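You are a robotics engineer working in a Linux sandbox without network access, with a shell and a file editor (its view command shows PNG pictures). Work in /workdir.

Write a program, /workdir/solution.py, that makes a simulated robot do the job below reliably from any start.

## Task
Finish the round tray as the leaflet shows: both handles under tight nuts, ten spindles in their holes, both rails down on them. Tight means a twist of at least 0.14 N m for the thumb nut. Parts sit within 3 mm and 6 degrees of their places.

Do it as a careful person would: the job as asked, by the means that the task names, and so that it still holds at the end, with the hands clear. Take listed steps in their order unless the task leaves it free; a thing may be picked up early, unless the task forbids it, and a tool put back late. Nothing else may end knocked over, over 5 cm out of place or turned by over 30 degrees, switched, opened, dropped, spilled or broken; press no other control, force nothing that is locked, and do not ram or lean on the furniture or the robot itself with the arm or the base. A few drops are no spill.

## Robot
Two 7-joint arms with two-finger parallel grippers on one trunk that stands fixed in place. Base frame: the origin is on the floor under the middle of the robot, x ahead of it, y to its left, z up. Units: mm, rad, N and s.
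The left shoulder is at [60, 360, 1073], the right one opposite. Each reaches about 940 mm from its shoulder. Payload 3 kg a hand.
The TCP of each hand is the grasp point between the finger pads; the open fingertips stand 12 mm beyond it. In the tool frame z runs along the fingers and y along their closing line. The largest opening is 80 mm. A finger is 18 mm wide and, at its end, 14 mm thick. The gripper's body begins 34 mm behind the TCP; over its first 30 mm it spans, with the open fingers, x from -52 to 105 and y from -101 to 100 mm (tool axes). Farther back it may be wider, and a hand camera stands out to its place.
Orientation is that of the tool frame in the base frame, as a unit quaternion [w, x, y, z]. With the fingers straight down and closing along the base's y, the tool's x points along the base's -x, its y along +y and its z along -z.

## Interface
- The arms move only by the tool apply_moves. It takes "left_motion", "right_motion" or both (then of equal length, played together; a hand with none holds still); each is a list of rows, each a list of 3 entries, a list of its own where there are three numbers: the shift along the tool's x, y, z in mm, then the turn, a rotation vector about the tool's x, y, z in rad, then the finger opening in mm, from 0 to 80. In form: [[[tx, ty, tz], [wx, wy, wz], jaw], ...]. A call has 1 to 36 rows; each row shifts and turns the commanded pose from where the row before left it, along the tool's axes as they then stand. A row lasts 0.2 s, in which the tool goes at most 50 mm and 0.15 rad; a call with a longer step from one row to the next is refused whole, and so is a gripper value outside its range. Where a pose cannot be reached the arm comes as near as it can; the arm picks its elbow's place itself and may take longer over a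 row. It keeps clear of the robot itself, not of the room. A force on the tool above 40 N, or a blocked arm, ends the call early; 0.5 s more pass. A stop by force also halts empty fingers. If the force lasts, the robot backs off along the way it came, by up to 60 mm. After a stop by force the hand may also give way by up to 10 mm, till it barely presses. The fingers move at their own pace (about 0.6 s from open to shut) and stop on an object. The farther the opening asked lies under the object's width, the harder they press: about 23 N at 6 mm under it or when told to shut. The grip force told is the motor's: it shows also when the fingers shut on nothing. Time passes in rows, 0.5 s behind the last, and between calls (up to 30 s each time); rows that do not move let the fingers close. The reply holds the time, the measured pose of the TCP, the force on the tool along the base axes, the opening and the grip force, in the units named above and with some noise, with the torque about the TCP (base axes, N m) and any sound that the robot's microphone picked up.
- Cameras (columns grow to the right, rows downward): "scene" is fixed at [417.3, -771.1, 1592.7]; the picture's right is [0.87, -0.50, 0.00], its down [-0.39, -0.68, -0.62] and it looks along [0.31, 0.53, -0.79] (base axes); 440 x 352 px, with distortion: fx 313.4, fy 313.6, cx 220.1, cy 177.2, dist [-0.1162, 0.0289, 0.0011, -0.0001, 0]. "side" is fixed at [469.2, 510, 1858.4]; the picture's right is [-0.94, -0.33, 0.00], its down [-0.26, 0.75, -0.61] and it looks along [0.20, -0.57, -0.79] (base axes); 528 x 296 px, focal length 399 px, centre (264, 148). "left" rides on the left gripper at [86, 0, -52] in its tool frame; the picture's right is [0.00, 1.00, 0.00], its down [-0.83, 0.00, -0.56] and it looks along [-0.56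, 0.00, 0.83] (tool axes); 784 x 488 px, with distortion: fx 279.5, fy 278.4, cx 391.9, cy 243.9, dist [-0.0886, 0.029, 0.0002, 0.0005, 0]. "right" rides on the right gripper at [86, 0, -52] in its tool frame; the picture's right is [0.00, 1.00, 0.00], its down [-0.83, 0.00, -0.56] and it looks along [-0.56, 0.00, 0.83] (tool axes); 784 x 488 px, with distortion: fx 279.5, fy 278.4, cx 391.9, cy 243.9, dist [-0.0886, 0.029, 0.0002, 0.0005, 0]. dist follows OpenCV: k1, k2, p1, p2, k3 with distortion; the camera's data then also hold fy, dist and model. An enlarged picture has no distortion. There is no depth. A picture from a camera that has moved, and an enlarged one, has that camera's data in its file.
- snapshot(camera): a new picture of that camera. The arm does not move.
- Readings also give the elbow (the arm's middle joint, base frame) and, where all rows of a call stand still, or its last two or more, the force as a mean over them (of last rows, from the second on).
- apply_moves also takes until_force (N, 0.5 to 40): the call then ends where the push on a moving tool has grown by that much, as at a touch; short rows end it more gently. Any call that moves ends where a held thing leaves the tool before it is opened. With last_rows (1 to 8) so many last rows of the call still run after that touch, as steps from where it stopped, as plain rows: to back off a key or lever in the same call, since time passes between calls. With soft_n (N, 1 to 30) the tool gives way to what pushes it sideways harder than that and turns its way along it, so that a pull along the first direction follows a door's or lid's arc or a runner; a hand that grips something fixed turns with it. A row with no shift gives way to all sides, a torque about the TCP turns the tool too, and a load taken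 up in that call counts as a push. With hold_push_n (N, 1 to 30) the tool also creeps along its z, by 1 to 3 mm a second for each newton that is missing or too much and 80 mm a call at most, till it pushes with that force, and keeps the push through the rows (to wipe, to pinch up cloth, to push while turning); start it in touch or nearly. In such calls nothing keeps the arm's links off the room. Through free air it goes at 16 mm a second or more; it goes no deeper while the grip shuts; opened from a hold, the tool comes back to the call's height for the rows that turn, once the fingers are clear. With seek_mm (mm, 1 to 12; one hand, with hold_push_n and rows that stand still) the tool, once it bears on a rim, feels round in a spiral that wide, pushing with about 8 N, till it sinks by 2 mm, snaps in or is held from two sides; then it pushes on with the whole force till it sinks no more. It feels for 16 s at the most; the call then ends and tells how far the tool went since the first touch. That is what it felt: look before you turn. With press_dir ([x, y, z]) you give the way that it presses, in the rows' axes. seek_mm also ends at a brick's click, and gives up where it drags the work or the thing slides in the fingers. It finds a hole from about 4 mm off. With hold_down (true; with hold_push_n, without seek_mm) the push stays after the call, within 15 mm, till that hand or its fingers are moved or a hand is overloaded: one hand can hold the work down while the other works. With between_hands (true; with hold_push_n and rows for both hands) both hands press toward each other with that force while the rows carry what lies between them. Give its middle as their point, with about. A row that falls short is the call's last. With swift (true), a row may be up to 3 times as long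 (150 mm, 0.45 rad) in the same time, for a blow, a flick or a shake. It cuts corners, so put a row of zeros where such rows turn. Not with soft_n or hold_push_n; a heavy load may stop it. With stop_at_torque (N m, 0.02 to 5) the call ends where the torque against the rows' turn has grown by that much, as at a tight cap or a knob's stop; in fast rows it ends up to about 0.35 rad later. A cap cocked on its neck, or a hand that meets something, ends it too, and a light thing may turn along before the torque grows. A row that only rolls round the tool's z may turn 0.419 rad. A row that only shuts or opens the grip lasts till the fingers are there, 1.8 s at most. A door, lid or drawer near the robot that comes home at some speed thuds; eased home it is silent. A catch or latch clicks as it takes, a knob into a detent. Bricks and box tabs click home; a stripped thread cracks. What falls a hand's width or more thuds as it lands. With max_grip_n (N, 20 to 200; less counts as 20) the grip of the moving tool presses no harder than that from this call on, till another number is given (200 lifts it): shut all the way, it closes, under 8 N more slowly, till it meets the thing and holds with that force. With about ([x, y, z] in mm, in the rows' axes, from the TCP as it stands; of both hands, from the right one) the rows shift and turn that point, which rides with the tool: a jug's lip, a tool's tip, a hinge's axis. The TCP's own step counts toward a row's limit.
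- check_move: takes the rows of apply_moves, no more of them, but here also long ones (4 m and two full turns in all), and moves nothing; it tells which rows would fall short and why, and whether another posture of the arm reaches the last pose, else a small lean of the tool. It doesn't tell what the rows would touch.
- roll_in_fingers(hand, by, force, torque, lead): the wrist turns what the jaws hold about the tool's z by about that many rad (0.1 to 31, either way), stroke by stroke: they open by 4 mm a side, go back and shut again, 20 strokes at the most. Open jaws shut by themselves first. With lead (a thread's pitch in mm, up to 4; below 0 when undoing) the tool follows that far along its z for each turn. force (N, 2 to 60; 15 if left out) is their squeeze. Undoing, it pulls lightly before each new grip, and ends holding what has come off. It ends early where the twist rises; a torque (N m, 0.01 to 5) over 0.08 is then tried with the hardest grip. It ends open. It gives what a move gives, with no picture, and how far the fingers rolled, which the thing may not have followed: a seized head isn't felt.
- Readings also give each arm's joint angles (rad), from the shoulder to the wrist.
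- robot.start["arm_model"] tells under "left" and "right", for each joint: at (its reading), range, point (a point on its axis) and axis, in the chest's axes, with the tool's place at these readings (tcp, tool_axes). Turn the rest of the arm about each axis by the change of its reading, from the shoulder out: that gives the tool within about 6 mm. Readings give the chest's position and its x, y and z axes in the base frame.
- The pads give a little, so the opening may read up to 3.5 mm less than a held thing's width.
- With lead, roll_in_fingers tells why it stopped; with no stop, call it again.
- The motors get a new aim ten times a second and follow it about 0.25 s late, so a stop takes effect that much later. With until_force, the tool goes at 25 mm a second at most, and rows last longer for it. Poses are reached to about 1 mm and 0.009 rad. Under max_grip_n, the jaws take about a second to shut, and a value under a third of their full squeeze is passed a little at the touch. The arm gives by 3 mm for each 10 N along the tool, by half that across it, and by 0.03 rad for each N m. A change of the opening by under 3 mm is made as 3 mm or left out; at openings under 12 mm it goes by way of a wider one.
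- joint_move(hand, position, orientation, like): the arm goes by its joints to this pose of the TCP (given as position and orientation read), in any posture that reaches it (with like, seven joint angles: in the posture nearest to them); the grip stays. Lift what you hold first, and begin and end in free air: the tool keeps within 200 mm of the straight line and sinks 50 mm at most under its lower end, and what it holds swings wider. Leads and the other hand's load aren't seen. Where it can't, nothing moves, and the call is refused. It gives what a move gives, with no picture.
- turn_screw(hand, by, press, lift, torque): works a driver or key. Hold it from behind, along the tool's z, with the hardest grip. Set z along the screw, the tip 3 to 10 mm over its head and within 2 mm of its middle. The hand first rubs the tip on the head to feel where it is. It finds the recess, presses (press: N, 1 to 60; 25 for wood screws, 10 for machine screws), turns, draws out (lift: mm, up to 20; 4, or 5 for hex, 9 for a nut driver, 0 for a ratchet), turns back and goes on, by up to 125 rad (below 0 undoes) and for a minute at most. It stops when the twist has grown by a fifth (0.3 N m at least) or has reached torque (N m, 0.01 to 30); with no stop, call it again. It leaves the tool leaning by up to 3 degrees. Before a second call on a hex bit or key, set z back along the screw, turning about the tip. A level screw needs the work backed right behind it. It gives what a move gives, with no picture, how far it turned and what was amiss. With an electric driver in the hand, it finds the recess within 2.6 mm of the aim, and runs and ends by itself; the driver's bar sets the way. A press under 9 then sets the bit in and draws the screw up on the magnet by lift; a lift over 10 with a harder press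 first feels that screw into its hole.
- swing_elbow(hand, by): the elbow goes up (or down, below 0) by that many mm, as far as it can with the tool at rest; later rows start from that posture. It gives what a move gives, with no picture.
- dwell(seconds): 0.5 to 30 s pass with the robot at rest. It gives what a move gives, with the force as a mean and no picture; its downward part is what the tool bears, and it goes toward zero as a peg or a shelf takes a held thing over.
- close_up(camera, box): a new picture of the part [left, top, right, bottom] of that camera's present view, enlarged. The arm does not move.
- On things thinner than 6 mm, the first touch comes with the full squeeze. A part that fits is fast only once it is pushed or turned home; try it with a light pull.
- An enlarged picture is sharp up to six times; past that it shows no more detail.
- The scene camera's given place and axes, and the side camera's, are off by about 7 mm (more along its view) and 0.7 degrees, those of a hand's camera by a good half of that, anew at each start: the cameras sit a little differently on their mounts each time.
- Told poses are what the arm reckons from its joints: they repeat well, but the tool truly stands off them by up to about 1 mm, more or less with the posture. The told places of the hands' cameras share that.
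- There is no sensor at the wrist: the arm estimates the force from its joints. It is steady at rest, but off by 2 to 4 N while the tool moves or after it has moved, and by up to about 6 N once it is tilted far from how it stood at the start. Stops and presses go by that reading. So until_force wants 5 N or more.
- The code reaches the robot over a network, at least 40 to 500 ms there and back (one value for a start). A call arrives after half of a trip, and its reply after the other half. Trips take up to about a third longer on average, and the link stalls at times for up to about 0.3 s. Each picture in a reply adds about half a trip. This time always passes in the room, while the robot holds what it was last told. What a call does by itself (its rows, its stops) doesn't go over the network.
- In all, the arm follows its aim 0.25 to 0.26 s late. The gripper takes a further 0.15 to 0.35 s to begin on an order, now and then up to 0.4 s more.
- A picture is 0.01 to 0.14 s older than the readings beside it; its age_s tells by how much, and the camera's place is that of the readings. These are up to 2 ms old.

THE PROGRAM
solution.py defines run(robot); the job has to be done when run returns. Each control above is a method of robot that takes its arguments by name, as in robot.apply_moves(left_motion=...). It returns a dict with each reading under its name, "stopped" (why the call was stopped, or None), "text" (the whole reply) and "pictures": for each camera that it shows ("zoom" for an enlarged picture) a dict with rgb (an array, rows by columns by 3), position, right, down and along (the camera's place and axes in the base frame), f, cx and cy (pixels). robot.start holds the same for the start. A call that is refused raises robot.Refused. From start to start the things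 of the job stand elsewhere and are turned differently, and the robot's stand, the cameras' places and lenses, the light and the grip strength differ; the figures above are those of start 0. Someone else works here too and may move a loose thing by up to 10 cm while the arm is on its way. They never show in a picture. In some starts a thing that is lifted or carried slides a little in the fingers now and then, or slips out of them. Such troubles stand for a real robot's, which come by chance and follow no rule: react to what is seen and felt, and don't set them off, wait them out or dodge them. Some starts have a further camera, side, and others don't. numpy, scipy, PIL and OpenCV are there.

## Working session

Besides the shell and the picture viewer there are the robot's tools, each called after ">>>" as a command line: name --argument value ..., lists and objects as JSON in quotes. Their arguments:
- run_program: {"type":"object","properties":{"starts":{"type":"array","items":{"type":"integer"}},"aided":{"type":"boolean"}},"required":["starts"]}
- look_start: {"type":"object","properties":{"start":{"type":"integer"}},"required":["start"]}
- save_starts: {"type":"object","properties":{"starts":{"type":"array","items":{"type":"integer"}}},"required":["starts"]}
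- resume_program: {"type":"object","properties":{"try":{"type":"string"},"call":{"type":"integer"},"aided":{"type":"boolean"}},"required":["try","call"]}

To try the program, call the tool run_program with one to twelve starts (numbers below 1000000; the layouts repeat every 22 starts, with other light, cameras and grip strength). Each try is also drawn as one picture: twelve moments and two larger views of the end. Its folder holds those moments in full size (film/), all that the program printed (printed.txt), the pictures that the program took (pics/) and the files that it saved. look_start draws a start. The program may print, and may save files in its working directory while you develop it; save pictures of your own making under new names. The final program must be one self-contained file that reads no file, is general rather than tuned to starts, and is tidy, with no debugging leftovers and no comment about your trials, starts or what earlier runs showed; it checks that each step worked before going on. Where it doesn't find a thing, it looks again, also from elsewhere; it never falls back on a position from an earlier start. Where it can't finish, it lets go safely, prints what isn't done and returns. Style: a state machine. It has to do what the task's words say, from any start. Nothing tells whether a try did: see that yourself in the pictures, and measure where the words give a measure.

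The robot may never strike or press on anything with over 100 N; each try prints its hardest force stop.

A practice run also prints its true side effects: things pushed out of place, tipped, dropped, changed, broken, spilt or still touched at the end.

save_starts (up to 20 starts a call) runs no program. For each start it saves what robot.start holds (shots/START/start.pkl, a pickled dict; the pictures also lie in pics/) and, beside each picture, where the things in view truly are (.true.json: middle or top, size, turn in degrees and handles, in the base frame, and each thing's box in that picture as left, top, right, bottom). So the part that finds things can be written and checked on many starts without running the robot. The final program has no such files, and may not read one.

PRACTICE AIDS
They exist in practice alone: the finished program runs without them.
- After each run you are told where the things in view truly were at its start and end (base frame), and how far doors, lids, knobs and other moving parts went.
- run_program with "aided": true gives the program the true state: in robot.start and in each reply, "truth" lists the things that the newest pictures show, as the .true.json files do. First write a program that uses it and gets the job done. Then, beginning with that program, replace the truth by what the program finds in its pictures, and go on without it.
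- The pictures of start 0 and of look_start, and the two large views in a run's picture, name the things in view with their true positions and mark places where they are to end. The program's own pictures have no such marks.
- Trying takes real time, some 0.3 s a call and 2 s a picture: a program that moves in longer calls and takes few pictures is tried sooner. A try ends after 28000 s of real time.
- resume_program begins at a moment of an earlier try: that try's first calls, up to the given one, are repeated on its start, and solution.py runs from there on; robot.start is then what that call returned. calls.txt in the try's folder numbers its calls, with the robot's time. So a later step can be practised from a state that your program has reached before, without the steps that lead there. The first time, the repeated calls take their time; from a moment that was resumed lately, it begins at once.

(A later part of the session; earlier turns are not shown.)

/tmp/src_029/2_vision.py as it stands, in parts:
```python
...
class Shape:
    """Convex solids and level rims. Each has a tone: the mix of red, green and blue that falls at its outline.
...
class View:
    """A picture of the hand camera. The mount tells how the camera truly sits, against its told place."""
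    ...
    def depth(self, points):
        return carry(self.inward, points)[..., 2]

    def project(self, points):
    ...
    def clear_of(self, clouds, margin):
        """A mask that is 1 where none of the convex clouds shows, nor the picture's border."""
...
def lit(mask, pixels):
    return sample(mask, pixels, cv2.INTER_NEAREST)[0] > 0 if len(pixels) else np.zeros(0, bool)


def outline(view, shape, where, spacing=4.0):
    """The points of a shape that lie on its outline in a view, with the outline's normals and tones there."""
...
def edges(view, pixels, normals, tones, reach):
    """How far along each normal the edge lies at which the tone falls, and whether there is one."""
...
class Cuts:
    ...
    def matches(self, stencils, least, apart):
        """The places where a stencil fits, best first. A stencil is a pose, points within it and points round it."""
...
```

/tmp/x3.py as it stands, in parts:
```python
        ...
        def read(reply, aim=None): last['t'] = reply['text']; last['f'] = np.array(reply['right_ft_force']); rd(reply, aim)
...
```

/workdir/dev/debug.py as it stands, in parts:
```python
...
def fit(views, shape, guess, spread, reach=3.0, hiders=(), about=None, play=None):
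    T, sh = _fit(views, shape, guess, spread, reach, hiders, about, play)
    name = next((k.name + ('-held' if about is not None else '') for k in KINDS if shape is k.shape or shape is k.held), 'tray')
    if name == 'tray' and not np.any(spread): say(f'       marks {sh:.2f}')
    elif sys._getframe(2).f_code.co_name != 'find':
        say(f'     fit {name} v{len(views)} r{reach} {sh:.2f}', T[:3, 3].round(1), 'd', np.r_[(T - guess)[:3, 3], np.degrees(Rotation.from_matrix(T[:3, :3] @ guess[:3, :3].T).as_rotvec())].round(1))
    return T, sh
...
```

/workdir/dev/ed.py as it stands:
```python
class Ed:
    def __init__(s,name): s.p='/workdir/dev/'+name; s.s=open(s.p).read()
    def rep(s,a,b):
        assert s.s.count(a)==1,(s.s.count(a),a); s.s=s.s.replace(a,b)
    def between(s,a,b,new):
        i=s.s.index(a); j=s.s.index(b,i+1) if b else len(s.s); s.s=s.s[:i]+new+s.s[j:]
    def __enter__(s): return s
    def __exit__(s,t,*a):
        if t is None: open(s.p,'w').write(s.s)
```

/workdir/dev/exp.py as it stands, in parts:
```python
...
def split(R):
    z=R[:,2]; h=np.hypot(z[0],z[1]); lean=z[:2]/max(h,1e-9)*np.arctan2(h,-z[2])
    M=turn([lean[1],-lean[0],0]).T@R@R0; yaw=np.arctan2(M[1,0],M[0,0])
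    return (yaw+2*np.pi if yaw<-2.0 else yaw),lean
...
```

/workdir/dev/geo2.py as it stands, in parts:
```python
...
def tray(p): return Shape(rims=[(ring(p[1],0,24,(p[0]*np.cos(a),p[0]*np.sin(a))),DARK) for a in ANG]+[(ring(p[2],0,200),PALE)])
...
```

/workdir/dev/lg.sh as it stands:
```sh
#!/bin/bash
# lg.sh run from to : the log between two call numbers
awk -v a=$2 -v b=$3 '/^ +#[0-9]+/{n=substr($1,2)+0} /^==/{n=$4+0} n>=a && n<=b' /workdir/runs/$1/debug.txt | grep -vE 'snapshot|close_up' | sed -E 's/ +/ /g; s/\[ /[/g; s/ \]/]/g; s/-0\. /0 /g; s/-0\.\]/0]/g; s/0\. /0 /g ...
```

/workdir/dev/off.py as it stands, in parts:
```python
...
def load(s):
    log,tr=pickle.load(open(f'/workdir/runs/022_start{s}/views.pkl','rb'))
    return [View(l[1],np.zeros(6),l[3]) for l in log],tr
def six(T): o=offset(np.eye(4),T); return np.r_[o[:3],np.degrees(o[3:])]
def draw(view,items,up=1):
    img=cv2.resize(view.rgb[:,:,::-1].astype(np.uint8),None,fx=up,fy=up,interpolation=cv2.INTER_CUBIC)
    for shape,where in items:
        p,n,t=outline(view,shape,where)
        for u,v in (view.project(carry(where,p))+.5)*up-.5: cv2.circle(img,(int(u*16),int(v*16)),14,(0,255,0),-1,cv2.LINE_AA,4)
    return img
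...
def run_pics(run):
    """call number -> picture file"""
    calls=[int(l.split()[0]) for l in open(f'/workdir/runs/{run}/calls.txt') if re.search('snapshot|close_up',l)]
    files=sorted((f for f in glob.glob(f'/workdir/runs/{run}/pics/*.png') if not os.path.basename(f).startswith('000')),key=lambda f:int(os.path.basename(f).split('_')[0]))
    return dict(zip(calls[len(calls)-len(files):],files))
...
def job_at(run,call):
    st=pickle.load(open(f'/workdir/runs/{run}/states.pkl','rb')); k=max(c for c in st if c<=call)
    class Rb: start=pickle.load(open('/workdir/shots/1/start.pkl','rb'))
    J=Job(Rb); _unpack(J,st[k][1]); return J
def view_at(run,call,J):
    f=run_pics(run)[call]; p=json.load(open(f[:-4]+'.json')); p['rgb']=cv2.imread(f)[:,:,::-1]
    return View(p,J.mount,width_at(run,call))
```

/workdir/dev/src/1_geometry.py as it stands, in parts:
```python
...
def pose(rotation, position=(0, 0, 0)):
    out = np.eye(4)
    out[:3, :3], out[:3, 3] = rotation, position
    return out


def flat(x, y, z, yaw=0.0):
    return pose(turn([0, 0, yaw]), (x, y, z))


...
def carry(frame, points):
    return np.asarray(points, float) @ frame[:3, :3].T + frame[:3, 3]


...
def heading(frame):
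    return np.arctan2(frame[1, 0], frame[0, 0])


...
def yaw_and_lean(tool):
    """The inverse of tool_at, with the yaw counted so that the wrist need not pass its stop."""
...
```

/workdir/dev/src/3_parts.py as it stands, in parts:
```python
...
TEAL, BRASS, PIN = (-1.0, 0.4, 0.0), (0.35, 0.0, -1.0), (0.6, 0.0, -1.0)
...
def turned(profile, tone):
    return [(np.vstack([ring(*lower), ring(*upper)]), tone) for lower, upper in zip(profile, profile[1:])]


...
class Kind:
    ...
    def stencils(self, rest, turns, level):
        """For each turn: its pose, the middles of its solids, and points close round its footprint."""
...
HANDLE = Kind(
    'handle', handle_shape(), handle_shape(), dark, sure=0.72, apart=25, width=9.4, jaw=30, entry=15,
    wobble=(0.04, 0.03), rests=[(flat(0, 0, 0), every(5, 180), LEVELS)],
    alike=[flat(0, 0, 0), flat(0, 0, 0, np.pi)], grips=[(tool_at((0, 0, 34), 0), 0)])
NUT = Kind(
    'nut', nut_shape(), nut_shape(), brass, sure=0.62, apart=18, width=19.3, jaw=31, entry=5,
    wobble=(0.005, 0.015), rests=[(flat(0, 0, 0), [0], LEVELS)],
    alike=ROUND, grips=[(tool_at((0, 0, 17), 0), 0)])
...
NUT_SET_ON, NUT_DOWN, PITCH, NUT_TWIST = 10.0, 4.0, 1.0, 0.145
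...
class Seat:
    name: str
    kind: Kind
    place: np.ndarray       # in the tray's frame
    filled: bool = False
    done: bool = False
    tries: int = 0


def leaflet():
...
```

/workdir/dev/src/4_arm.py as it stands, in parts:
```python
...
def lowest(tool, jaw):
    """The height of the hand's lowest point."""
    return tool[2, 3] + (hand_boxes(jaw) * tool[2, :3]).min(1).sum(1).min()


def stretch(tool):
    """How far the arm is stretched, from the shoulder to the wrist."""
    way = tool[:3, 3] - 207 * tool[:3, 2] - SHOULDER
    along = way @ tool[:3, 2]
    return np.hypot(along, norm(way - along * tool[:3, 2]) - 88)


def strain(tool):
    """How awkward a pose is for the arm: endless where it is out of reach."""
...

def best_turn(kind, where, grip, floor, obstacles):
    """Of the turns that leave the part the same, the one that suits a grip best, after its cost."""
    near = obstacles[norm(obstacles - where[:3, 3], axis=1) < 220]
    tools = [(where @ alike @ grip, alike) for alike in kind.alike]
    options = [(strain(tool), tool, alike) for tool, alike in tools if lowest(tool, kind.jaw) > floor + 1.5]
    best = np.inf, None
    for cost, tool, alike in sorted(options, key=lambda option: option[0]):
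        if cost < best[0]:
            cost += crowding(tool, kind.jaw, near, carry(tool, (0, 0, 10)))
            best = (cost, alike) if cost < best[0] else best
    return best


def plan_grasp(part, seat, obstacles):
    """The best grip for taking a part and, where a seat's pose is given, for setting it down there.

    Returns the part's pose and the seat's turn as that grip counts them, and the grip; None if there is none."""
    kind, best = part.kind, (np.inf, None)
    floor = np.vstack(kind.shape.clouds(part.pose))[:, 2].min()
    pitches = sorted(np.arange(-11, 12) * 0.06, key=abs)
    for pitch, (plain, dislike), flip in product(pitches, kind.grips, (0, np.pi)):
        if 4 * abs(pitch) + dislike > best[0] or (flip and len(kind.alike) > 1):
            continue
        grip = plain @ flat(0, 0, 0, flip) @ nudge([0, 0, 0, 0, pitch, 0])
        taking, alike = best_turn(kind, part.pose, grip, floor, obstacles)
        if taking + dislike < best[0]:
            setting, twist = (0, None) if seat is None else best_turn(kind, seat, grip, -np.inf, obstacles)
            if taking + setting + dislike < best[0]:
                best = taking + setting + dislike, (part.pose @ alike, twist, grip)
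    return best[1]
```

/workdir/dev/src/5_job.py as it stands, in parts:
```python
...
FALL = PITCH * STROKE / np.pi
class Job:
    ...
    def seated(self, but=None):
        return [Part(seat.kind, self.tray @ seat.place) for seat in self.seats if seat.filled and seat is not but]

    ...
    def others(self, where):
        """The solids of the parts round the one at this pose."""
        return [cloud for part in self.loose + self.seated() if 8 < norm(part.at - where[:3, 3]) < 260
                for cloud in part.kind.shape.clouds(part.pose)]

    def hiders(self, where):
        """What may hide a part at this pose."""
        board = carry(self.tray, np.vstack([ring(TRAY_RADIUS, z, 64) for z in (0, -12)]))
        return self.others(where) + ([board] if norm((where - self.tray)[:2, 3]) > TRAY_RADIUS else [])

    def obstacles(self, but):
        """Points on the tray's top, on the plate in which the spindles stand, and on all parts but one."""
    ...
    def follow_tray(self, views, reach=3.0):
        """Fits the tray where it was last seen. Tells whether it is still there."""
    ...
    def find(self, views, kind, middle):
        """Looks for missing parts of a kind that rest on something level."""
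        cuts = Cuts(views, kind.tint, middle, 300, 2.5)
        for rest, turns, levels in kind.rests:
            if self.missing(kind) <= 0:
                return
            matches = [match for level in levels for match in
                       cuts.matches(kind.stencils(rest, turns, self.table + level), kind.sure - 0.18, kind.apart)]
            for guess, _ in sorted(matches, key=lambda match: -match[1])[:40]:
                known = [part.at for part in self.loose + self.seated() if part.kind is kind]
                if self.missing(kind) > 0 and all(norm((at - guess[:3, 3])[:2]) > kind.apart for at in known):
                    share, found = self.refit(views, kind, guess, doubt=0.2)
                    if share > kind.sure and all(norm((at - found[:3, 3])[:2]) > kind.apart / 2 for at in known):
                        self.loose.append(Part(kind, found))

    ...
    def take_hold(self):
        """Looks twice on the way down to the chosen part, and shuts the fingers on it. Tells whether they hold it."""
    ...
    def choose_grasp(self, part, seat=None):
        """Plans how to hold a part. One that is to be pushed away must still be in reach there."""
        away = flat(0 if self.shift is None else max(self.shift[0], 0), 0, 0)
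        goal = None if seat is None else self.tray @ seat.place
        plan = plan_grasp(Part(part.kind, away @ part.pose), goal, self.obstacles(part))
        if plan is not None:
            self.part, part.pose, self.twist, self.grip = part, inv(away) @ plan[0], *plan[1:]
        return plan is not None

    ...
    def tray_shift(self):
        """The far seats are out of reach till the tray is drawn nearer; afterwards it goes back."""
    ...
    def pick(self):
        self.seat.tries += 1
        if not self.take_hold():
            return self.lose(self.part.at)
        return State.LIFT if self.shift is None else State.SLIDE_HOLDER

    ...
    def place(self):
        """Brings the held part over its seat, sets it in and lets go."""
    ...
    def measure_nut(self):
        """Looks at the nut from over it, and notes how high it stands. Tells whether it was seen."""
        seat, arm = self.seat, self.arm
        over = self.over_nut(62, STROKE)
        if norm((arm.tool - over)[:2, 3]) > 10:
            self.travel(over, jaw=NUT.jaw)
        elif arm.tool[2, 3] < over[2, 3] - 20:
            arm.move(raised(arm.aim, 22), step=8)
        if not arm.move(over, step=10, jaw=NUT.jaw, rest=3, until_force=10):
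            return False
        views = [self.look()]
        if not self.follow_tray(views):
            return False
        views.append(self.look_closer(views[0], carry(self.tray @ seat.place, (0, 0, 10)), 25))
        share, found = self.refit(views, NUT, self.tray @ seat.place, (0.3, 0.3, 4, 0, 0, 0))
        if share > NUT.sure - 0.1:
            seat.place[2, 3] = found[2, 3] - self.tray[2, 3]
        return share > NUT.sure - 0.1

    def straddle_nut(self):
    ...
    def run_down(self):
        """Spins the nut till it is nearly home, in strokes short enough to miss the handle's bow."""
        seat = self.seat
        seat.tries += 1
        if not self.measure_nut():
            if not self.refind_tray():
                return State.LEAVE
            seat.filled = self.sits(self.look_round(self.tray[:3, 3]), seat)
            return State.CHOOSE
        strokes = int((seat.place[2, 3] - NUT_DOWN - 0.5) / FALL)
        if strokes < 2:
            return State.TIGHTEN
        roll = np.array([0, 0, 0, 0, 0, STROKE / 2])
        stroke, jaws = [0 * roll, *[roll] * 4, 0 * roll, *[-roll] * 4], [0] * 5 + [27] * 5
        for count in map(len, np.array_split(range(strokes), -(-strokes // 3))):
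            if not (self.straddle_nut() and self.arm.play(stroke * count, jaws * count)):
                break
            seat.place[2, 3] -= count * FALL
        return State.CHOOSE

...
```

```bash
cd /workdir; python3 - <<'E'
exec(open('/workdir/dev/ed.py').read())
with Ed('src/3_parts.py') as e:
    e.rep("brass, sure=0.62,","brass, sure=0.65,")
    e.rep("    tries: int = 0\n","    tries: int = 0\n    bias: float = None      # by how much the camera overrates the height of its nut\n")
with Ed('src/5_job.py') as e:
    e.rep("""            matches = [match for level in levels for match in
                       cuts.matches(kind.stencils(rest, turns, self.table + level), kind.sure - 0.18, kind.apart)]
""","""            matches = [match for level in levels
                       for match in cuts.matches(kind.stencils(rest, turns, self.table + level), 0.48, kind.apart)]
""")
    e.rep("""        if share > NUT.sure - 0.1:
            seat.place[2, 3] = found[2, 3] - self.tray[2, 3]
        return share > NUT.sure - 0.1
""","""        if share < NUT.sure - 0.13:
            return False
        height = found[2, 3] - self.tray[2, 3]
        seat.bias = height - NUT_SET_ON if seat.bias is None else seat.bias
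        seat.place[2, 3] = height - seat.bias
        return True
""")
    e.rep("""NUT_DOWN - 0.5) / FALL)
        if strokes < 2:""","""NUT_DOWN - 0.45) / FALL)
        if strokes < 3:""")
    e.rep("""        self.seat.tries += 1
        if not self.take_hold():""","""        self.seat.tries += 1
        if self.seat.kind is NUT:
            self.seat.place[2, 3], self.seat.bias = NUT_SET_ON, None
        if not self.take_hold():""")
E
cat > /tmp/s3.py <<'E'
exec(open('/workdir/dev/off.py').read())
for s in (29,31,32,33,35):
  run=f'034_start{s}'; st=pickle.load(open(f'/workdir/runs/{run}/states.pkl','rb'))
  for l in open(f'/workdir/runs/{run}/debug.txt'):
    m=re.match(r'== SLIDE_TRAY call (\d+)',l)
    if not m: continue
    J=job_at(run,int(m[1])); J.shift=J.tray_shift()
    if J.shift is None: print(s,m[1],'none'); continue
    print(s,m[1],J.tray[:3,3],'%.2f'%heading(J.tray),'home',J.home[:3,3],'%.2f'%heading(J.home),'shift',J.shift)
    for h in [p for p in J.seated() if p.kind is HANDLE]:
        ok=J.choose_grasp(h); a=(h.pose@J.grip) if ok else None
        print('   ',h.at,ok,(np.hstack(yaw_and_lean(a)),stretch(a),stretch(flat(*J.shift)@a)) if ok else '')
E
python3 /tmp/s3.py; dev/lg.sh 034_start33 620 640 150 | grep ==
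```

```text
29 264 [ 758.56 -276.73  759.91] 0.00 home [ 761.94 -270.    759.81] -0.04 shift [-81.68   0.     0.  ]
    [ 758.46 -154.73  759.91] True (array([ 3.14,  0.  , -0.  ]), np.float64(644.0435431025338), np.float64(566.6465988896267))
    [ 758.65 -398.73  759.91] True (array([ 0.,  0., -0.]), np.float64(615.9584797236864), np.float64(535.0693931143853))
29 650 [ 679.27 -283.98  759.98] -0.11 home [ 761.94 -270.    759.81] -0.04 shift [72.25  1.4  -0.  ]
    [ 692.98 -162.75  759.98] True (array([ 3.03,  0.66, -0.07]), np.float64(500.93846997547803), np.float64(566.7428848057567))
    [ 665.56 -405.21  759.98] True (array([ 3.03,  0.6 , -0.07]), np.float64(446.6054793397526), np.float64(514.5915196198416))
31 254 [ 746.57 -256.04  760.23] -0.02 home [ 747.44 -254.77  760.06] -0.01 shift [-71.59   0.     0.  ]
    [ 749.52 -134.07  760.23] True (array([3.12, 0.  , 0.  ]), np.float64(641.6164307171827), np.float64(574.4373265798821))
    [ 743.61 -378.    760.23] True (array([-0.02,  0.  ,  0.  ]), np.float64(600.1569115531491), np.float64(529.1772679127566))
31 617 [ 680.3  -256.51  760.89] -0.01 home [ 747.44 -254.77  760.06] -0.01 shift [65.5  -0.66 -0.  ]
    [ 681.59 -134.52  760.89] True (array([ 3.13, -0.  ,  0.  ]), np.float64(577.6188724976541), np.float64(638.9105470574265))
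    [ 679.01 -378.51  760.89] True (array([-0.01, -0.  ,  0.  ]), np.float64(536.0282303816883), np.float64(601.0061627860562))
32 308 [ 762.38 -254.36  760.24] 0.04 home [ 767.7  -258.38  759.61] 0.05 shift [-88.53   0.     0.  ]
    [ 757.87 -132.44  760.24] True (array([3.18, 0.  , 0.  ]), np.float64(650.0060456844641), np.float64(567.0069852524911))
    [ 766.88 -376.28  760.24] True (array([0.04, 0.  , 0.  ]), np.float64(623.2146614166553), np.float64(535.401496125635))
32 711 [ 673.3  -248.3   759.92] 0.07 home [ 767.7  -258.38  759.61] 0.05 shift [83.74 -1.37 -0.  ]
    [ 664.2  -126.64  759.92] True (array([0.07, 0.12, 0.01]), np.float64(543.0756311445671), np.float64(620.2945459692113))
    [ 682.4  -369.96  759.92] True (array([0.07, 0.18, 0.01]), np.float64(507.2363356903971), np.float64(589.8156773819092))
33 262 [ 738.57 -262.31  759.27] -0.03 home [ 744.34 -261.38  759.51] -0.05 shift [-62.82   0.     0.  ]
    [ 742.1  -140.37  759.27] True (array([ 3.11,  0.  , -0.  ]), np.float64(632.7796789203853), np.float64(573.7001394286422))
    [ 735.04 -384.26  759.27] True (array([-0.03,  0.  , -0.  ]), np.float64(591.9639395789405), np.float64(529.7199280089206))
33 622 [ 677.68 -262.3   759.17] -0.08 home [ 744.34 -261.38  759.51] -0.05 shift [56.65  1.31 -0.  ]
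    [ 687.7  -140.71  759.17] False 
    [ 667.66 -383.89  759.17] False 
33 631 [ 677.54 -262.69  759.52] -0.08 home [ 744.34 -261.38  759.51] -0.05 shift [56.65  1.31 -0.  ]
    [ 687.74 -141.12  759.52] False 
    [ 667.34 -384.26  759.52] False 
33 639 [ 677.49 -262.72  759.55] -0.08 home [ 744.34 -261.38  759.51] -0.05 shift [56.65  1.31 -0.  ]
    [ 687.75 -141.15  759.55] False 
    [ 667.24 -384.29  759.55] False 
33 647 [ 677.52 -262.74  759.47] -0.08 home [ 744.34 -261.38  759.51] -0.05 shift [56.65  1.31 -0.  ]
    [ 687.76 -141.18  759.47] False 
    [ 667.28 -384.31  759.47] False 
33 655 [ 677.52 -262.68  759.48] -0.08 home [ 744.34 -261.38  759.51] -0.05 shift [56.65  1.31 -0.  ]
    [ 687.76 -141.12  759.48] False 
    [ 667.27 -384.25  759.48] False 
33 663 [ 677.48 -262.77  759.54] -0.08 home [ 744.34 -261.38  759.51] -0.05 shift [56.65  1.31 -0.  ]
    [ 687.69 -141.2   759.54] False 
    [ 667.27 -384.34  759.54] False 
33 671 [ 677.56 -262.76  759.49] -0.08 home [ 744.34 -261.38  759.51] -0.05 shift [56.65  1.31 -0.  ]
    [ 687.74 -141.19  759.49] False 
    [ 667.39 -384.33  759.49] False 
35 400 [ 767.74 -268.31  760.28] -0.05 home [ 770.15 -270.7   760.08] -0.03 shift [-91.   0.   0.]
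    [ 774.27 -146.49  760.28] True (array([3.09, 0.  , 0.  ]), np.float64(661.3994848717076), np.float64(575.3113412018139))
    [ 761.22 -390.14  760.28] True (array([-0.05,  0.  ,  0.  ]), np.float64(618.0378394208244), np.float64(527.849800764725))
35 788 [ 681.76 -264.71  760.1 ] 0.00 home [ 770.15 -270.7   760.08] -0.03 shift [83.56 -0.78 -0.  ]
    [ 681.69 -142.71  760.1 ] True (array([3.14, 0.18, 0.  ]), np.float64(544.4286807282231), np.float64(622.2408625603861))
    [ 681.83 -386.71  760.1 ] True (array([3.14, 0.18, 0.  ]), np.float64(507.0275166665629), np.float64(589.3777984995513))
== CHOOSE call 622 t1431 cpu58 far rail try0
== SLIDE_TRAY call 622 t1431 cpu58 near spindle 1 try0
== CHOOSE call 631 t1451 cpu61 near spindle 1 try0
== SLIDE_TRAY call 631 t1451 cpu61 near spindle 1 try0
== CHOOSE call 639 t1470 cpu65 near spindle 1 try0
== SLIDE_TRAY call 639 t1470 cpu65 near spindle 1 try0
```

```bash
cd /workdir; python3 - <<'E'
exec(open('/workdir/dev/ed.py').read())
with Ed('src/4_arm.py') as e:
    e.rep('''def best_turn(kind, where, grip, floor, obstacles):''','''def best_turn(kind, where, grip, obstacles, floor=-np.inf, push=0.0):''')
    e.rep("""    options = [(strain(tool), tool, alike) for tool, alike in tools if lowest(tool, kind.jaw) > floor + 1.5]
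""","""    options = [(strain(flat(push, 0, 0) @ tool), tool, alike)
               for tool, alike in tools if lowest(tool, kind.jaw) > floor + 1.5]
""")
    e.rep('''def plan_grasp(part, seat, obstacles):
    """The best grip for taking a part and, where a seat's pose is given, for setting it down there.
''','''def plan_grasp(part, seat, obstacles, push):
    """The best grip for taking a part, pushing it so far ahead, and setting it down where a seat's pose is given.
''')
    e.rep("best_turn(kind, part.pose, grip, floor, obstacles)","best_turn(kind, part.pose, grip, obstacles, floor, push)")
    e.rep("best_turn(kind, seat, grip, -np.inf, obstacles)","best_turn(kind, seat, grip, obstacles)")
with Ed('src/5_job.py') as e:
    e.between('''        """Plans how to hold a part. One that''','''        return plan is not None''','''        goal = None if seat is None else self.tray @ seat.place
        plan = plan_grasp(part, goal, self.obstacles(part), 0 if self.shift is None else max(self.shift[0], 0))
        if plan is not None:
            self.part, (part.pose, self.twist, self.grip) = part, plan
''')
E
dev/lg.sh 034_start35 87 135 130 | grep -vE 'marks' | awk '/fit nut-held/{n++; if(n>1) next} !/fit nut-held/{n=0} {print}' | head -70
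```

```text
 #87 t189 n5 [641. -29.3 761.5] y3.15 [0.01 0] f [2.3 0.9 -0.7] w 19.0 g23 
== PLACE call 87 t189 cpu23 near left nut try1
 #88 t191 n6 [642.1 -30 867.3] y3.15 [0 0] f [0.8 0.4 -0.8] w 19.0 g23 
 #89 t197 n26 [715.7 -146.9 867.] y0.23 [-0.01 0] f [-0.1 -1. -1.1] w 19.0 g23 
 fit nut-held v2 r2.5 0.74 [716.7 -145.8 849.6] d [0.5 0.8 0.2 0.1 -0.2 0]
 fit tray v1 r4.0 1.00 [769.6 -270.9 760.4] d [-0.9 -0.3 0.3 0 0 -0.1]
 #92 t202 n16 [717.5 -147.4 803.1] y0.22 [0.04 0.01] f [0.4 0 -0.4] w 19.0 g23 
 fit nut-held v2 r2.5 0.98 [715.9 -147.3 787.7] d [0.1 -0.1 0 0 0 0]
 fit tray v1 r2.0 0.98 [769.5 -270.9 760.5] d [-0.1 0 0.4 0 0 0]
 #95 t204 n5 [717.2 -146.6 793.9] y0.22 [0.04 0.01] f [1.1 0.3 -0.5] w 19.0 g23 
 #96 t206 n9 [717.3 -146.5 792.2] y0.23 [0.04 0.01] f [1. 0.5 -0.2] w 19.0 g23 STOP row 6 : the force on the tool changed by as mu
 fit nut-held v2 r2.5 1.00 [715.7 -146.7 776.4] d [-0.1 -0.1 -0.1 0 0.1 0]
 #99 t208 n1 [717.7 -146.7 793.9] y0.23 [0.04 0.01] f [1.1 -0.1 -1.] w 19.0 g23 
 #100 t210 n5 [717.3 -146.4 803.3] y0.22 [0.04 0.01] f [1.2 0.2 -1.2] w 19.0 g22 
 fit nut-held v2 r2.5 1.00 [715.4 -146.6 787.6] d [0 0.1 0 0 0.1 0]
 fit tray v1 r2.0 0.98 [769.4 -271. 760.3] d [-0.1 -0.2 0.2 0 0 0]
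 #103 t212 n5 [718.1 -147.4 793.8] y0.22 [0.04 0.01] f [1.1 0.1 0.1] w 19.0 g23 
 #104 t214 n9 [718. -147.3 792.2] y0.23 [0.04 0.01] f [1.8 -0.3 0.3] w 19.0 g23 STOP row 6 : the force on the tool changed by as m
 fit nut-held v2 r2.5 1.00 [716.3 -147.5 776.5] d [0.1 -0.1 0 0 0.1 0]
 #107 t216 n1 [718.2 -147.5 793.] y0.23 [0.04 0.01] f [2. -0.8 0] w 19.0 g23 
 #108 t217 n5 [716.6 -147.5 803.] y0.23 [0.05 0.01] f [1.1 0.1 -1.6] w 19.0 g23 
 fit nut-held v2 r2.5 1.00 [714.9 -147.4 787.2] d [0 0.1 0 0 0.1 0]
 fit tray v1 r2.0 0.98 [769.6 -271. 760.4] d [0.2 0 0.3 0 0 0]
 #111 t220 n5 [717.9 -146.8 794.3] y0.22 [0.05 0.01] f [0.1 -0.2 -0.3] w 19.0 g23 
 #112 t222 n9 [718.3 -146.9 792.] y0.22 [0.05 0.01] f [0.1 0 0.1] w 19.0 g24 STOP row 7 : the force on the tool changed by as much
 fit nut-held v2 r2.5 0.99 [716.7 -146.3 776.2] d [0.1 -0.1 0 0 0.1 0]
 #115 t224 n2 [718.2 -146.8 794.3] y0.22 [0.05 0.01] f [-0.1 -0.3 -0.9] w 19.0 g23 
 #116 t225 n5 [717.2 -147.3 803.1] y0.23 [0.05 0.01] f [0.6 0 -0.5] w 19.0 g23 
 fit nut-held v2 r2.5 1.00 [715.4 -147.1 787.5] d [-0.1 0.1 0 0 0.1 0]
 fit tray v1 r2.0 0.98 [769.5 -270.9 760.1] d [-0.1 0.1 0 0 0 0]
 #119 t228 n5 [716.1 -147.8 793.7] y0.23 [0.05 0.01] f [0.2 -0.1 -1.] w 19.0 g23 
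 #120 t230 n9 [716. -147.5 791.] y0.23 [0.05 0.01] f [-0.2 -0.2 -0.4] w 19.0 g23 STOP row 6 : the force on the tool changed by as 
 fit nut-held v2 r2.5 1.00 [714.4 -147.7 775.3] d [0.1 -0.2 0 0 0.1 0]
 #123 t232 n2 [716. -147.6 793.7] y0.23 [0.05 0.01] f [-0.1 -0.1 -0.5] w 19.0 g23 
 #124 t233 n5 [717.1 -147.1 803.1] y0.23 [0.05 0.01] f [-0.2 0.7 -0.6] w 19.0 g23 
 fit nut-held v2 r2.5 1.00 [715.5 -146.9 787.5] d [-0.1 0.2 0 0 0.1 0]
 fit tray v1 r2.0 0.98 [769.5 -270.8 760.4] d [0 0 0.3 0 0 0]
 #127 t236 n5 [717.1 -145.9 794.5] y0.23 [0.05 0.01] f [0.4 0.4 -1.1] w 19.0 g23 
 #128 t238 n9 [717.4 -145.6 792.2] y0.23 [0.05 0.01] f [-0.2 1.1 -0.3] w 19.0 g23 STOP row 7 : the force on the tool changed by as
 fit nut-held v2 r2.5 1.00 [716. -145.6 776.1] d [0.2 -0.1 0 0 0.1 0]
 #131 t239 n2 [717.5 -146. 793.8] y0.23 [0.05 0.01] f [0 0.6 -1.] w 19.0 g23 
 #132 t241 n5 [717. -147. 803.] y0.22 [0.05 0.01] f [0.2 -0.2 -1.] w 19.0 g23 
 fit nut-held v2 r2.5 0.99 [715.6 -146.6 787.] d [-0.1 0.2 0 0 0.1 0]
 fit tray v1 r2.0 0.97 [769.7 -270.9 760.3] d [0.2 -0.1 0.2 0 0 0]
 #135 t244 n5 [717.7 -147.5 794.4] y0.23 [0.05 0.01] f [0.5 -1.1 -0.2] w 19.0 g23 
```

```bash
cd /workdir; dev/lg.sh 034_start35 89 91 130; dev/lg.sh 034_start32 177 190 130 | grep -vE 'marks'; cat > /tmp/n1.py <<'E'
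exec(open('/workdir/dev/off.py').read())
data=[]
for s in (29,30,31,32,33,34,35,36):
    run=f'034_start{s}'; log=open(f'/workdir/runs/{run}/debug.txt').read().split('\n'); pics=run_pics(run)
    for l in log:
        m=re.match(r'== PLACE call (\d+) .* nut',l)
        if not m: continue
        c=int(m[1]); J=job_at(run,c); ks=[k for k in sorted(pics) if k>c]
        for a in (0,2):
            vs=[view_at(run,k,J) for k in ks[a:a+2]]
            if vs[1].focal[0]<400: continue
            data.append((run,c,a,[v.__dict__ for v in vs],J.hold.copy(),J.others(vs[0].tool@J.hold)))
pickle.dump(data,open('/tmp/nut.pkl','wb')); print(len(data))
E
python3 /tmp/n1.py; cat > /tmp/n2.py <<'E'
exec(open('/workdir/dev/off.py').read())
def mk(d):
    v=View.__new__(View); v.__dict__.update(d); return v
D=[(r,c,a,[mk(v) for v in vs],n,o) for r,c,a,vs,n,o in pickle.load(open('/tmp/nut.pkl','rb'))]
def fit1(S,d,spread=(1,.6,.3,.005,.015,.008),reach=2.5):
    r,c,a,vs,n,o=d; tool=vs[0].tool
    return fit(vs,S,tool@n,spread,reach,o,flat(*tool[:3,3],yaw_and_lean(tool)[0]))
if __name__=='__main__':
    ims=[]
    for d in D:
        if (d[0][-2:],d[1]) in (('35',87),('32',177),('29',D[0][1])):
            T,sh=fit1(NUT.held,d); print(d[:3],sh,six(inv(d[3][0].tool)@T@inv(d[4])))
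            ims.append(draw(d[3][1],[(NUT.held,T)],2)[230:750,520:1040])
    cv2.imwrite('/tmp/a.png',np.vstack([np.hstack(ims[0::2]),np.hstack(ims[1::2])]))
E
python3 /tmp/n2.py
```

```text
 #89 t197 n26 [715.7 -146.9 867.] y0.23 [-0.01 0] f [-0.1 -1. -1.1] w 19.0 g23 
 fit nut-held v2 r2.5 0.74 [716.7 -145.8 849.6] d [0.5 0.8 0.2 0.1 -0.2 0]
 fit nut-held v2 r2.5 0.65 [715.6 -146.1 849.9] d [1.6 0.9 0.3 0.1 -0.2 0]
 fit nut-held v2 r2.5 0.70 [718.1 -145.5 849.7] d [-0.4 0.5 0 0 0.1 0]
 fit nut-held v2 r2.5 0.61 [714.4 -146.4 850.4] d [2.6 1.2 0.4 0.1 -0.4 0]
 fit nut-held v2 r2.5 0.64 [719.3 -145.4 849.9] d [-1.3 0.1 -0.2 -0.1 0.3 0]
 fit nut-held v2 r3.5 0.91 [713. -146.8 851.6] d [-3.2 -0.2 2.1 -0.6 2.7 0]
 fit tray v1 r4.0 1.00 [769.6 -270.9 760.4] d [-0.9 -0.3 0.3 0 0 -0.1]
 marks 1.00
 #177 t365 n5 [651.1 10.5 761.5] y3.14 [-0.01 0.01] f [0.4 -0.5 -1.3] w 19.0 g35 
== PLACE call 177 t365 cpu26 near right nut try1
 #178 t367 n6 [650.6 10.6 866.7] y3.14 [-0.01 0.01] f [0.1 0.4 -1.4] w 19.0 g36 
 #179 t373 n25 [714.2 -381.3 867.2] y0.32 [0.01 0] f [1.1 0.7 0.8] w 19.0 g36 
 fit nut-held v2 r2.5 0.69 [713.5 -380.9 850.7] d [-0.4 0 0.3 0.1 -0.2 0]
 fit nut-held v2 r2.5 0.60 [712.1 -381.3 850.8] d [0.3 0.2 0.2 0 -0.1 0]
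 fit nut-held v2 r2.5 0.72 [715.2 -380.3 850.6] d [-0.8 -0.1 0 0 0.1 0]
 fit nut-held v2 r2.5 0.57 [710.8 -381.7 851.1] d [1. 0.6 0.2 0.1 -0.2 0]
 fit nut-held v2 r2.5 0.67 [716.7 -379.9 850.7] d [-1.4 -0.4 -0.3 -0.1 0.3 0]
 fit nut-held v2 r3.5 0.92 [711.1 -381.8 852.] d [-2.8 -0.9 1.6 -0.7 2.1 0]
 fit tray v1 r4.0 0.99 [764.8 -256.2 760.1] d [-0.3 0 0.5 0 0 0]
 #182 t378 n16 [716.2 -380.6 803.] y0.32 [0.04 0.01] f [0.1 -1.4 -0.2] w 19.0 g36 
 fit nut-held v2 r2.5 0.98 [713.8 -380.8 787.8] d [0 -0.1 0 0 0 0]
 fit tray v1 r2.0 1.00 [764.7 -255.9 760.2] d [-0.1 0.3 0.6 0 0 0]
 #185 t380 n5 [716.4 -380.2 793.5] y0.32 [0.04 0.01] f [0 -1.2 -0.6] w 19.0 g36 
 #186 t382 n9 [716.4 -380.1 791.1] y0.32 [0.04 0.02] f [0.7 0.3 0.7] w 19.0 g36 STOP row 6 : the force on the tool changed by as m
 fit nut-held v2 r2.5 0.98 [713.9 -380.6 776.] d [0.1 -0.1 0 0 -0.1 0]
 #189 t383 n2 [716.4 -380.1 793.3] y0.32 [0.04 0.02] f [0.3 0.3 -0.4] w 19.0 g36 
 #190 t385 n5 [716. -380.3 802.9] y0.32 [0.04 0.01] f [0.4 -0.1 -0.8] w 19.0 g36 
48
('034_start29', 87, 0) 0.8103448275862069 [ 0.76  0.2  -0.22  0.01 -0.13 -0.  ]
('034_start29', 87, 2) 0.99 [ 0.37  0.37 -0.08  0.01 -0.17  0.  ]
('034_start32', 177, 0) 0.6888888888888889 [ 0.47  0.16 -0.29  0.   -0.17  0.  ]
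('034_start32', 177, 2) 0.9150943396226415 [-0.04  0.36 -0.12 -0.01 -0.17 -0.  ]
('034_start35', 87, 0) 0.7364864864864865 [-0.64  0.62 -0.17 -0.02 -0.17  0.  ]
('034_start35', 87, 2) 0.9 [-0.42  0.61 -0.15 -0.01 -0.19  0.  ]
```

View /tmp/a.png

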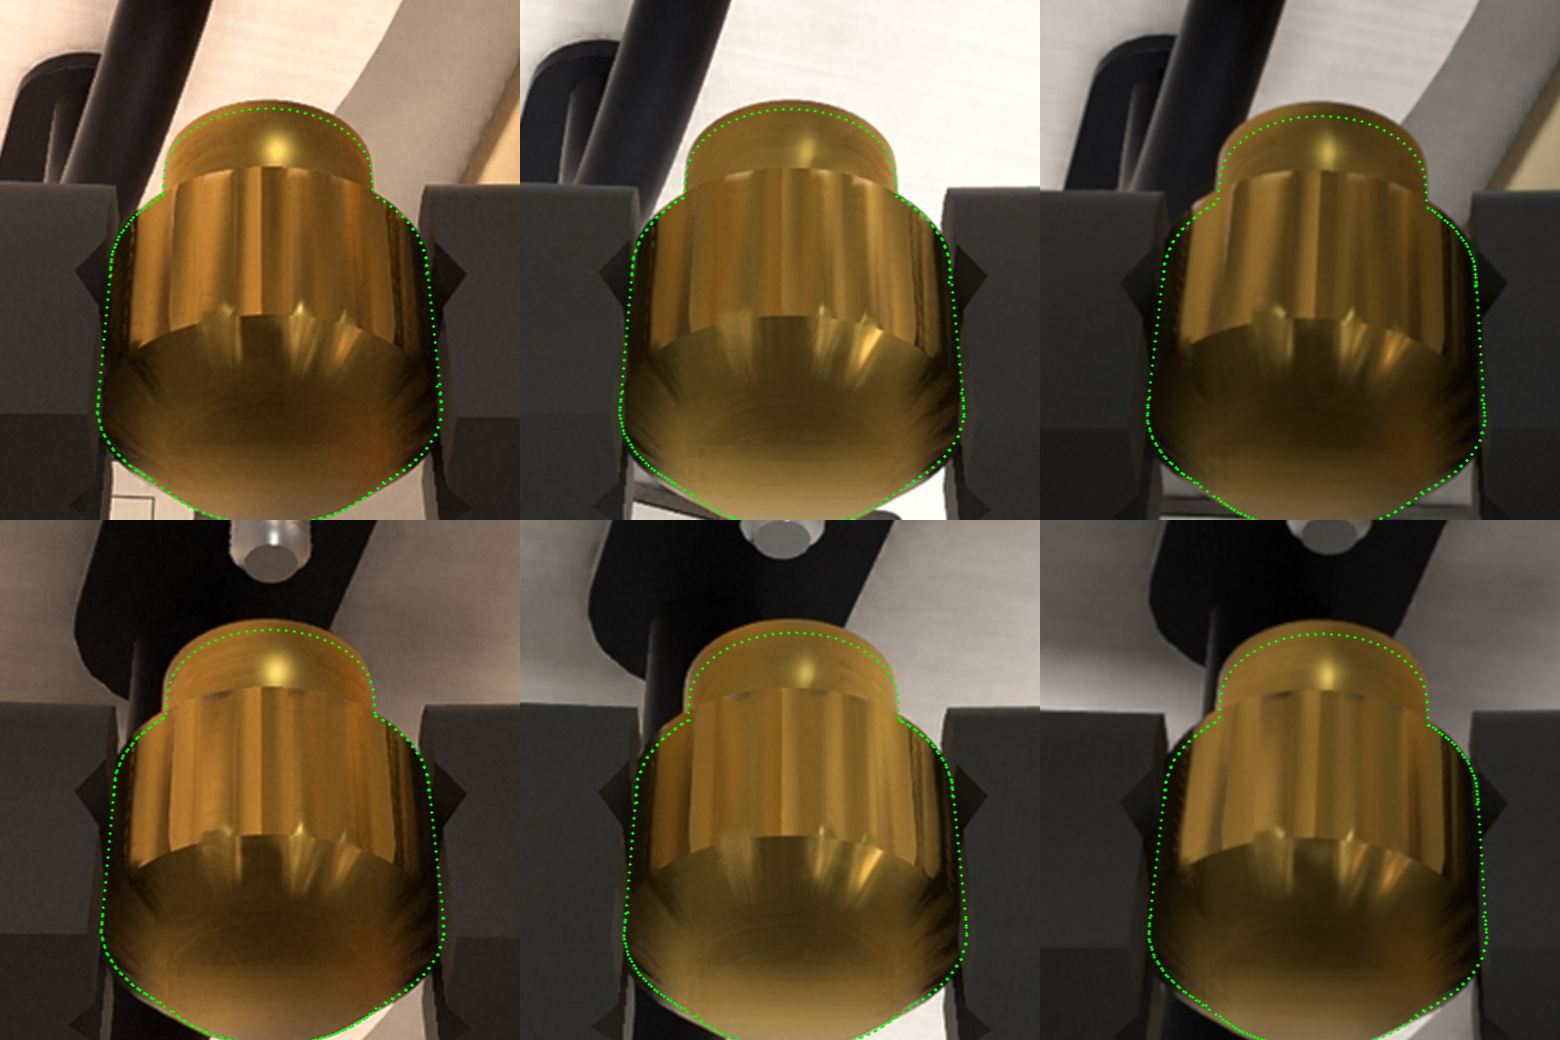

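```bash
cd /workdir; python3 - <<'E'
import json,glob
for f in glob.glob('/workdir/shots/1/pics/*.true.json'):
    d=json.load(open(f))
    for t in (d if isinstance(d,list) else d.get('things',d)):
        if 'nut' in t['name']: print(t); break
E
cat > /tmp/n3.py <<'E'
exec(open('/workdir/dev/off.py').read())
M=[]
for s in (29,31,32,33,34,35,36):
    run=f'034_start{s}'; log=open(f'/workdir/runs/{run}/debug.txt').read().split('\n'); pics=run_pics(run); seen=set()
    for l in log:
        m=re.match(r'== RUN_DOWN call (\d+) t\d+ cpu\d+ (.* nut)',l)
        if not m or m[2] in seen: continue
        seen.add(m[2]); c=int(m[1]); J=job_at(run,c); ks=[k for k in sorted(pics) if k>c][:2]
        vs=[view_at(run,k,J) for k in ks]
        if vs[1].focal[0]<400 or not J.follow_tray(vs[:1]): continue
        g=J.tray@J.seat.place
        M.append((run,c,0,[v.__dict__ for v in vs],inv(vs[0].tool)@g,J.hiders(g)))
pickle.dump(M,open('/tmp/nutm.pkl','wb')); print(len(M))
__name__='x'; exec(open('/tmp/n2.py').read())
M=[(r,c,a,[mk(v) for v in vs],n,o) for r,c,a,vs,n,o in M]; ims=[]
for d in (M[0],M[9],M[16]):
    T,sh=fit1(NUT.shape,d,(.3,.3,4,0,0,0),3); print(sh,(T-d[3][0].tool@d[4])[:3,3])
    p=d[3][1].project(carry(T,(0,0,11)))*2; x,y=p.astype(int)
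    ims.append(draw(d[3][1],[(NUT.shape,T)],2)[y-300:y+300,x-260:x+260])
cv2.imwrite('/tmp/a.png',np.hstack(ims))
E
python3 /tmp/n3.py
```

```text
{'name': 'thumb nut', 'centre': [652.0, 110.0, 739.0], 'size': [20.0, 20.0, 21.0], 'yaw': 0.0, 'tilt': 0, 'foot_top_z': [729.0, 750.0], 'box': [334, 238, 343, 247]}
{'name': 'thumb nut', 'centre': [652.0, 110.0, 739.0], 'size': [20.0, 20.0, 21.0], 'yaw': 0.0, 'tilt': 0, 'foot_top_z': [729.0, 750.0], 'box': [134, 285, 147, 300]}
{'name': 'thumb nut', 'centre': [652.0, 110.0, 739.0], 'size': [20.0, 20.0, 21.0], 'yaw': 0.0, 'tilt': 0, 'foot_top_z': [729.0, 750.0], 'box': [667, 242, 691, 259]}
{'name': 'thumb nut', 'centre': [652.0, 110.0, 739.0], 'size': [20.0, 20.0, 21.0], 'yaw': 0.0, 'tilt': 0, 'foot_top_z': [729.0, 750.0], 'box': [370, 129, 388, 149]}
22
0.9425837320574163 [-0.32  0.24  0.31]
0.9203980099502488 [-0.11  0.05 -0.02]
0.9191919191919192 [-0.15  0.11  1.15]
```

View /tmp/a.png

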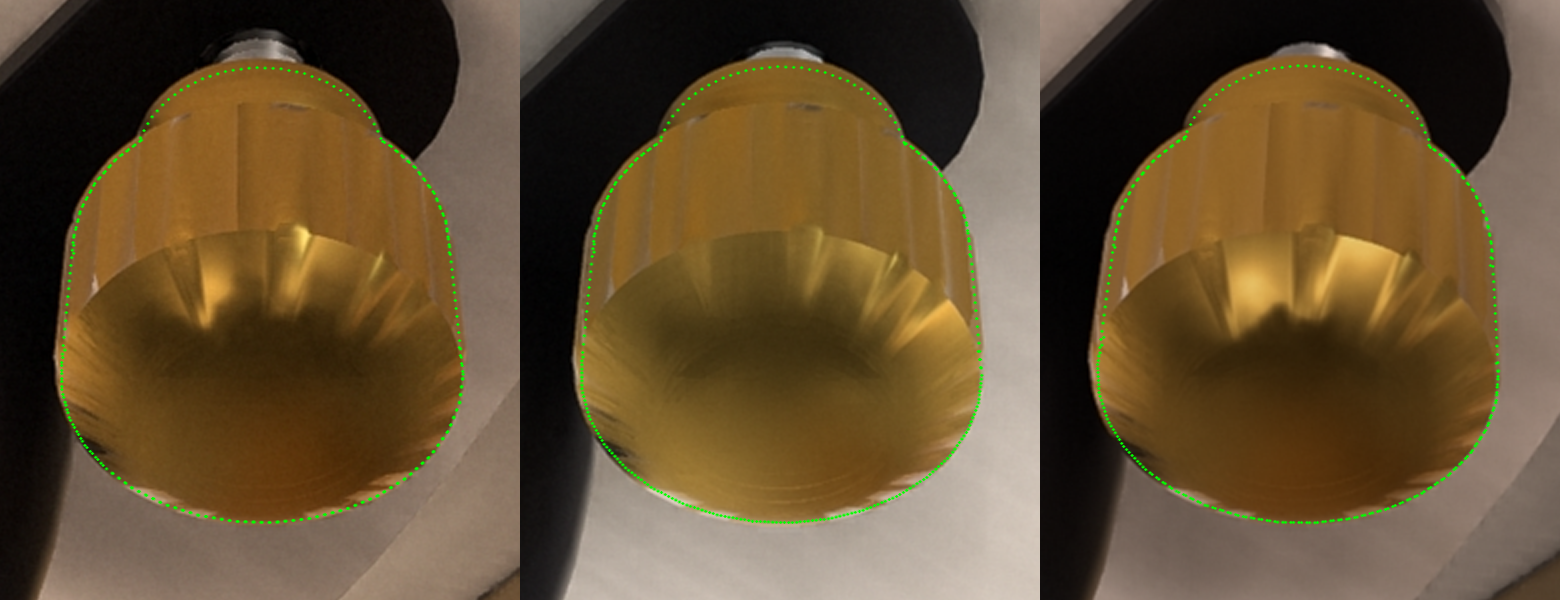

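```bash
cd /workdir; cat > /tmp/n4.py <<'E'
__name__='x'; exec(open('/tmp/n2.py').read())
M=[(r,c,a,[mk(v) for v in vs],n,o) for r,c,a,vs,n,o in pickle.load(open('/tmp/nutm.pkl','rb'))]
def report(prof):
  S=Shape(turned(prof,BRASS)); print(prof)
  for name,data,spread in (('held',D[1::2],(1,.6,.3,.005,.015,.008)),('seat',M,(.3,.3,4,0,0,0))):
    rows=[];P=[]
    for d in data:
        T,sh=fit1(S,d,spread); v=d[3][1]; tool=d[3][0].tool
        T2,sh2=fit1(S,d,(3,1,3,.01,.03,.02),3.5)
        A=inv(flat(*tool[:3,3],yaw_and_lean(tool)[0]))
        P.append([sh,*((A@T)-(A@tool@d[4]))[:3,3],sh2,*((A@T2)-(A@tool@d[4]))[:3,3]])
        p,nm,t=outline(v,S,T); px=v.project(carry(T,p)); keep=lit(v.clear_of([*v.fingers,*d[5]],2),px)
        sc=v.focal[0]/v.depth(carry(T,p[keep])); off,ok=edges(v,px[keep],nm[keep],t[keep],1.1*np.median(sc))
        rows.append(np.c_[p[keep][:,2],off/sc,abs(nm[keep][:,0])>.75][ok])
    R=np.vstack(rows); P=np.array(P); print(' ',name,np.median(P,0).round(2),P.std(0).round(2))
    for side in (1,0):
        print('    side' if side else '    end',' '.join(f"{z}:{np.median(R[m,1]):+.2f}" for z in range(0,22) for m in [(abs(R[:,0]-z)<=.5)&(R[:,2]==side)] if m.sum()>25))
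for p in eval(sys.argv[1]): report(p)
E
python3 /tmp/n4.py "[[(7,0),(7,4.5),(10,7.5),(10,17),(6.5,20),(1,21)]]" > /tmp/o0 & python3 /tmp/n4.py "[[(7.2,0),(7.2,5),(10.1,8),(10.1,17.8),(6.5,20.5),(1,21)]]" > /tmp/o1; wait; cat /tmp/o0 /tmp/o1
```

```text
[(7, 0), (7, 4.5), (10, 7.5), (10, 17), (6.5, 20), (1, 21)]
  held [ 0.96  0.08  0.15  0.09  1.   -1.3   0.16  0.97] [0.04 0.45 0.28 0.06 0.02 0.41 0.22 0.28]
    side 0:-0.04 1:-0.13 7:+0.21 8:+0.21
    end 0:+0.44 7:+0.11 8:+0.12 17:+0.19 18:+0.14 19:+0.05 20:+0.04
  seat [ 0.94 -0.07  0.17  0.5   0.94 -0.8   0.14  1.11] [0.03 0.06 0.17 0.29 0.02 0.36 0.18 0.41]
    side 7:+0.06 8:+0.07 9:+0.21 10:+0.22 11:+0.24 12:+0.23 13:+0.23 14:+0.21 15:+0.22 16:+0.12 17:+0.03
    end 17:+0.01
[(7.2, 0), (7.2, 5), (10.1, 8), (10.1, 17.8), (6.5, 20.5), (1, 21)]
  held [ 1.   -0.52  0.11 -0.    1.   -1.16  0.11  0.4 ] [0.03 0.43 0.19 0.08 0.02 0.42 0.29 0.38]
    side 0:-0.08 1:-0.13 8:+0.04
    end 0:+0.05 8:+0.10 18:-0.01 19:-0.02 20:+0.04 21:+0.04
  seat [ 0.93 -0.    0.08 -0.52  0.93 -0.01  0.09 -0.48] [0.02 0.04 0.15 0.29 0.02 0.31 0.17 0.35]
    side 8:-0.05 9:+0.19 10:+0.19 11:+0.19 12:+0.21 13:+0.20 14:+0.20 15:+0.20 16:+0.21 17:+0.06 18:+0.01
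    end 18:-0.00
```

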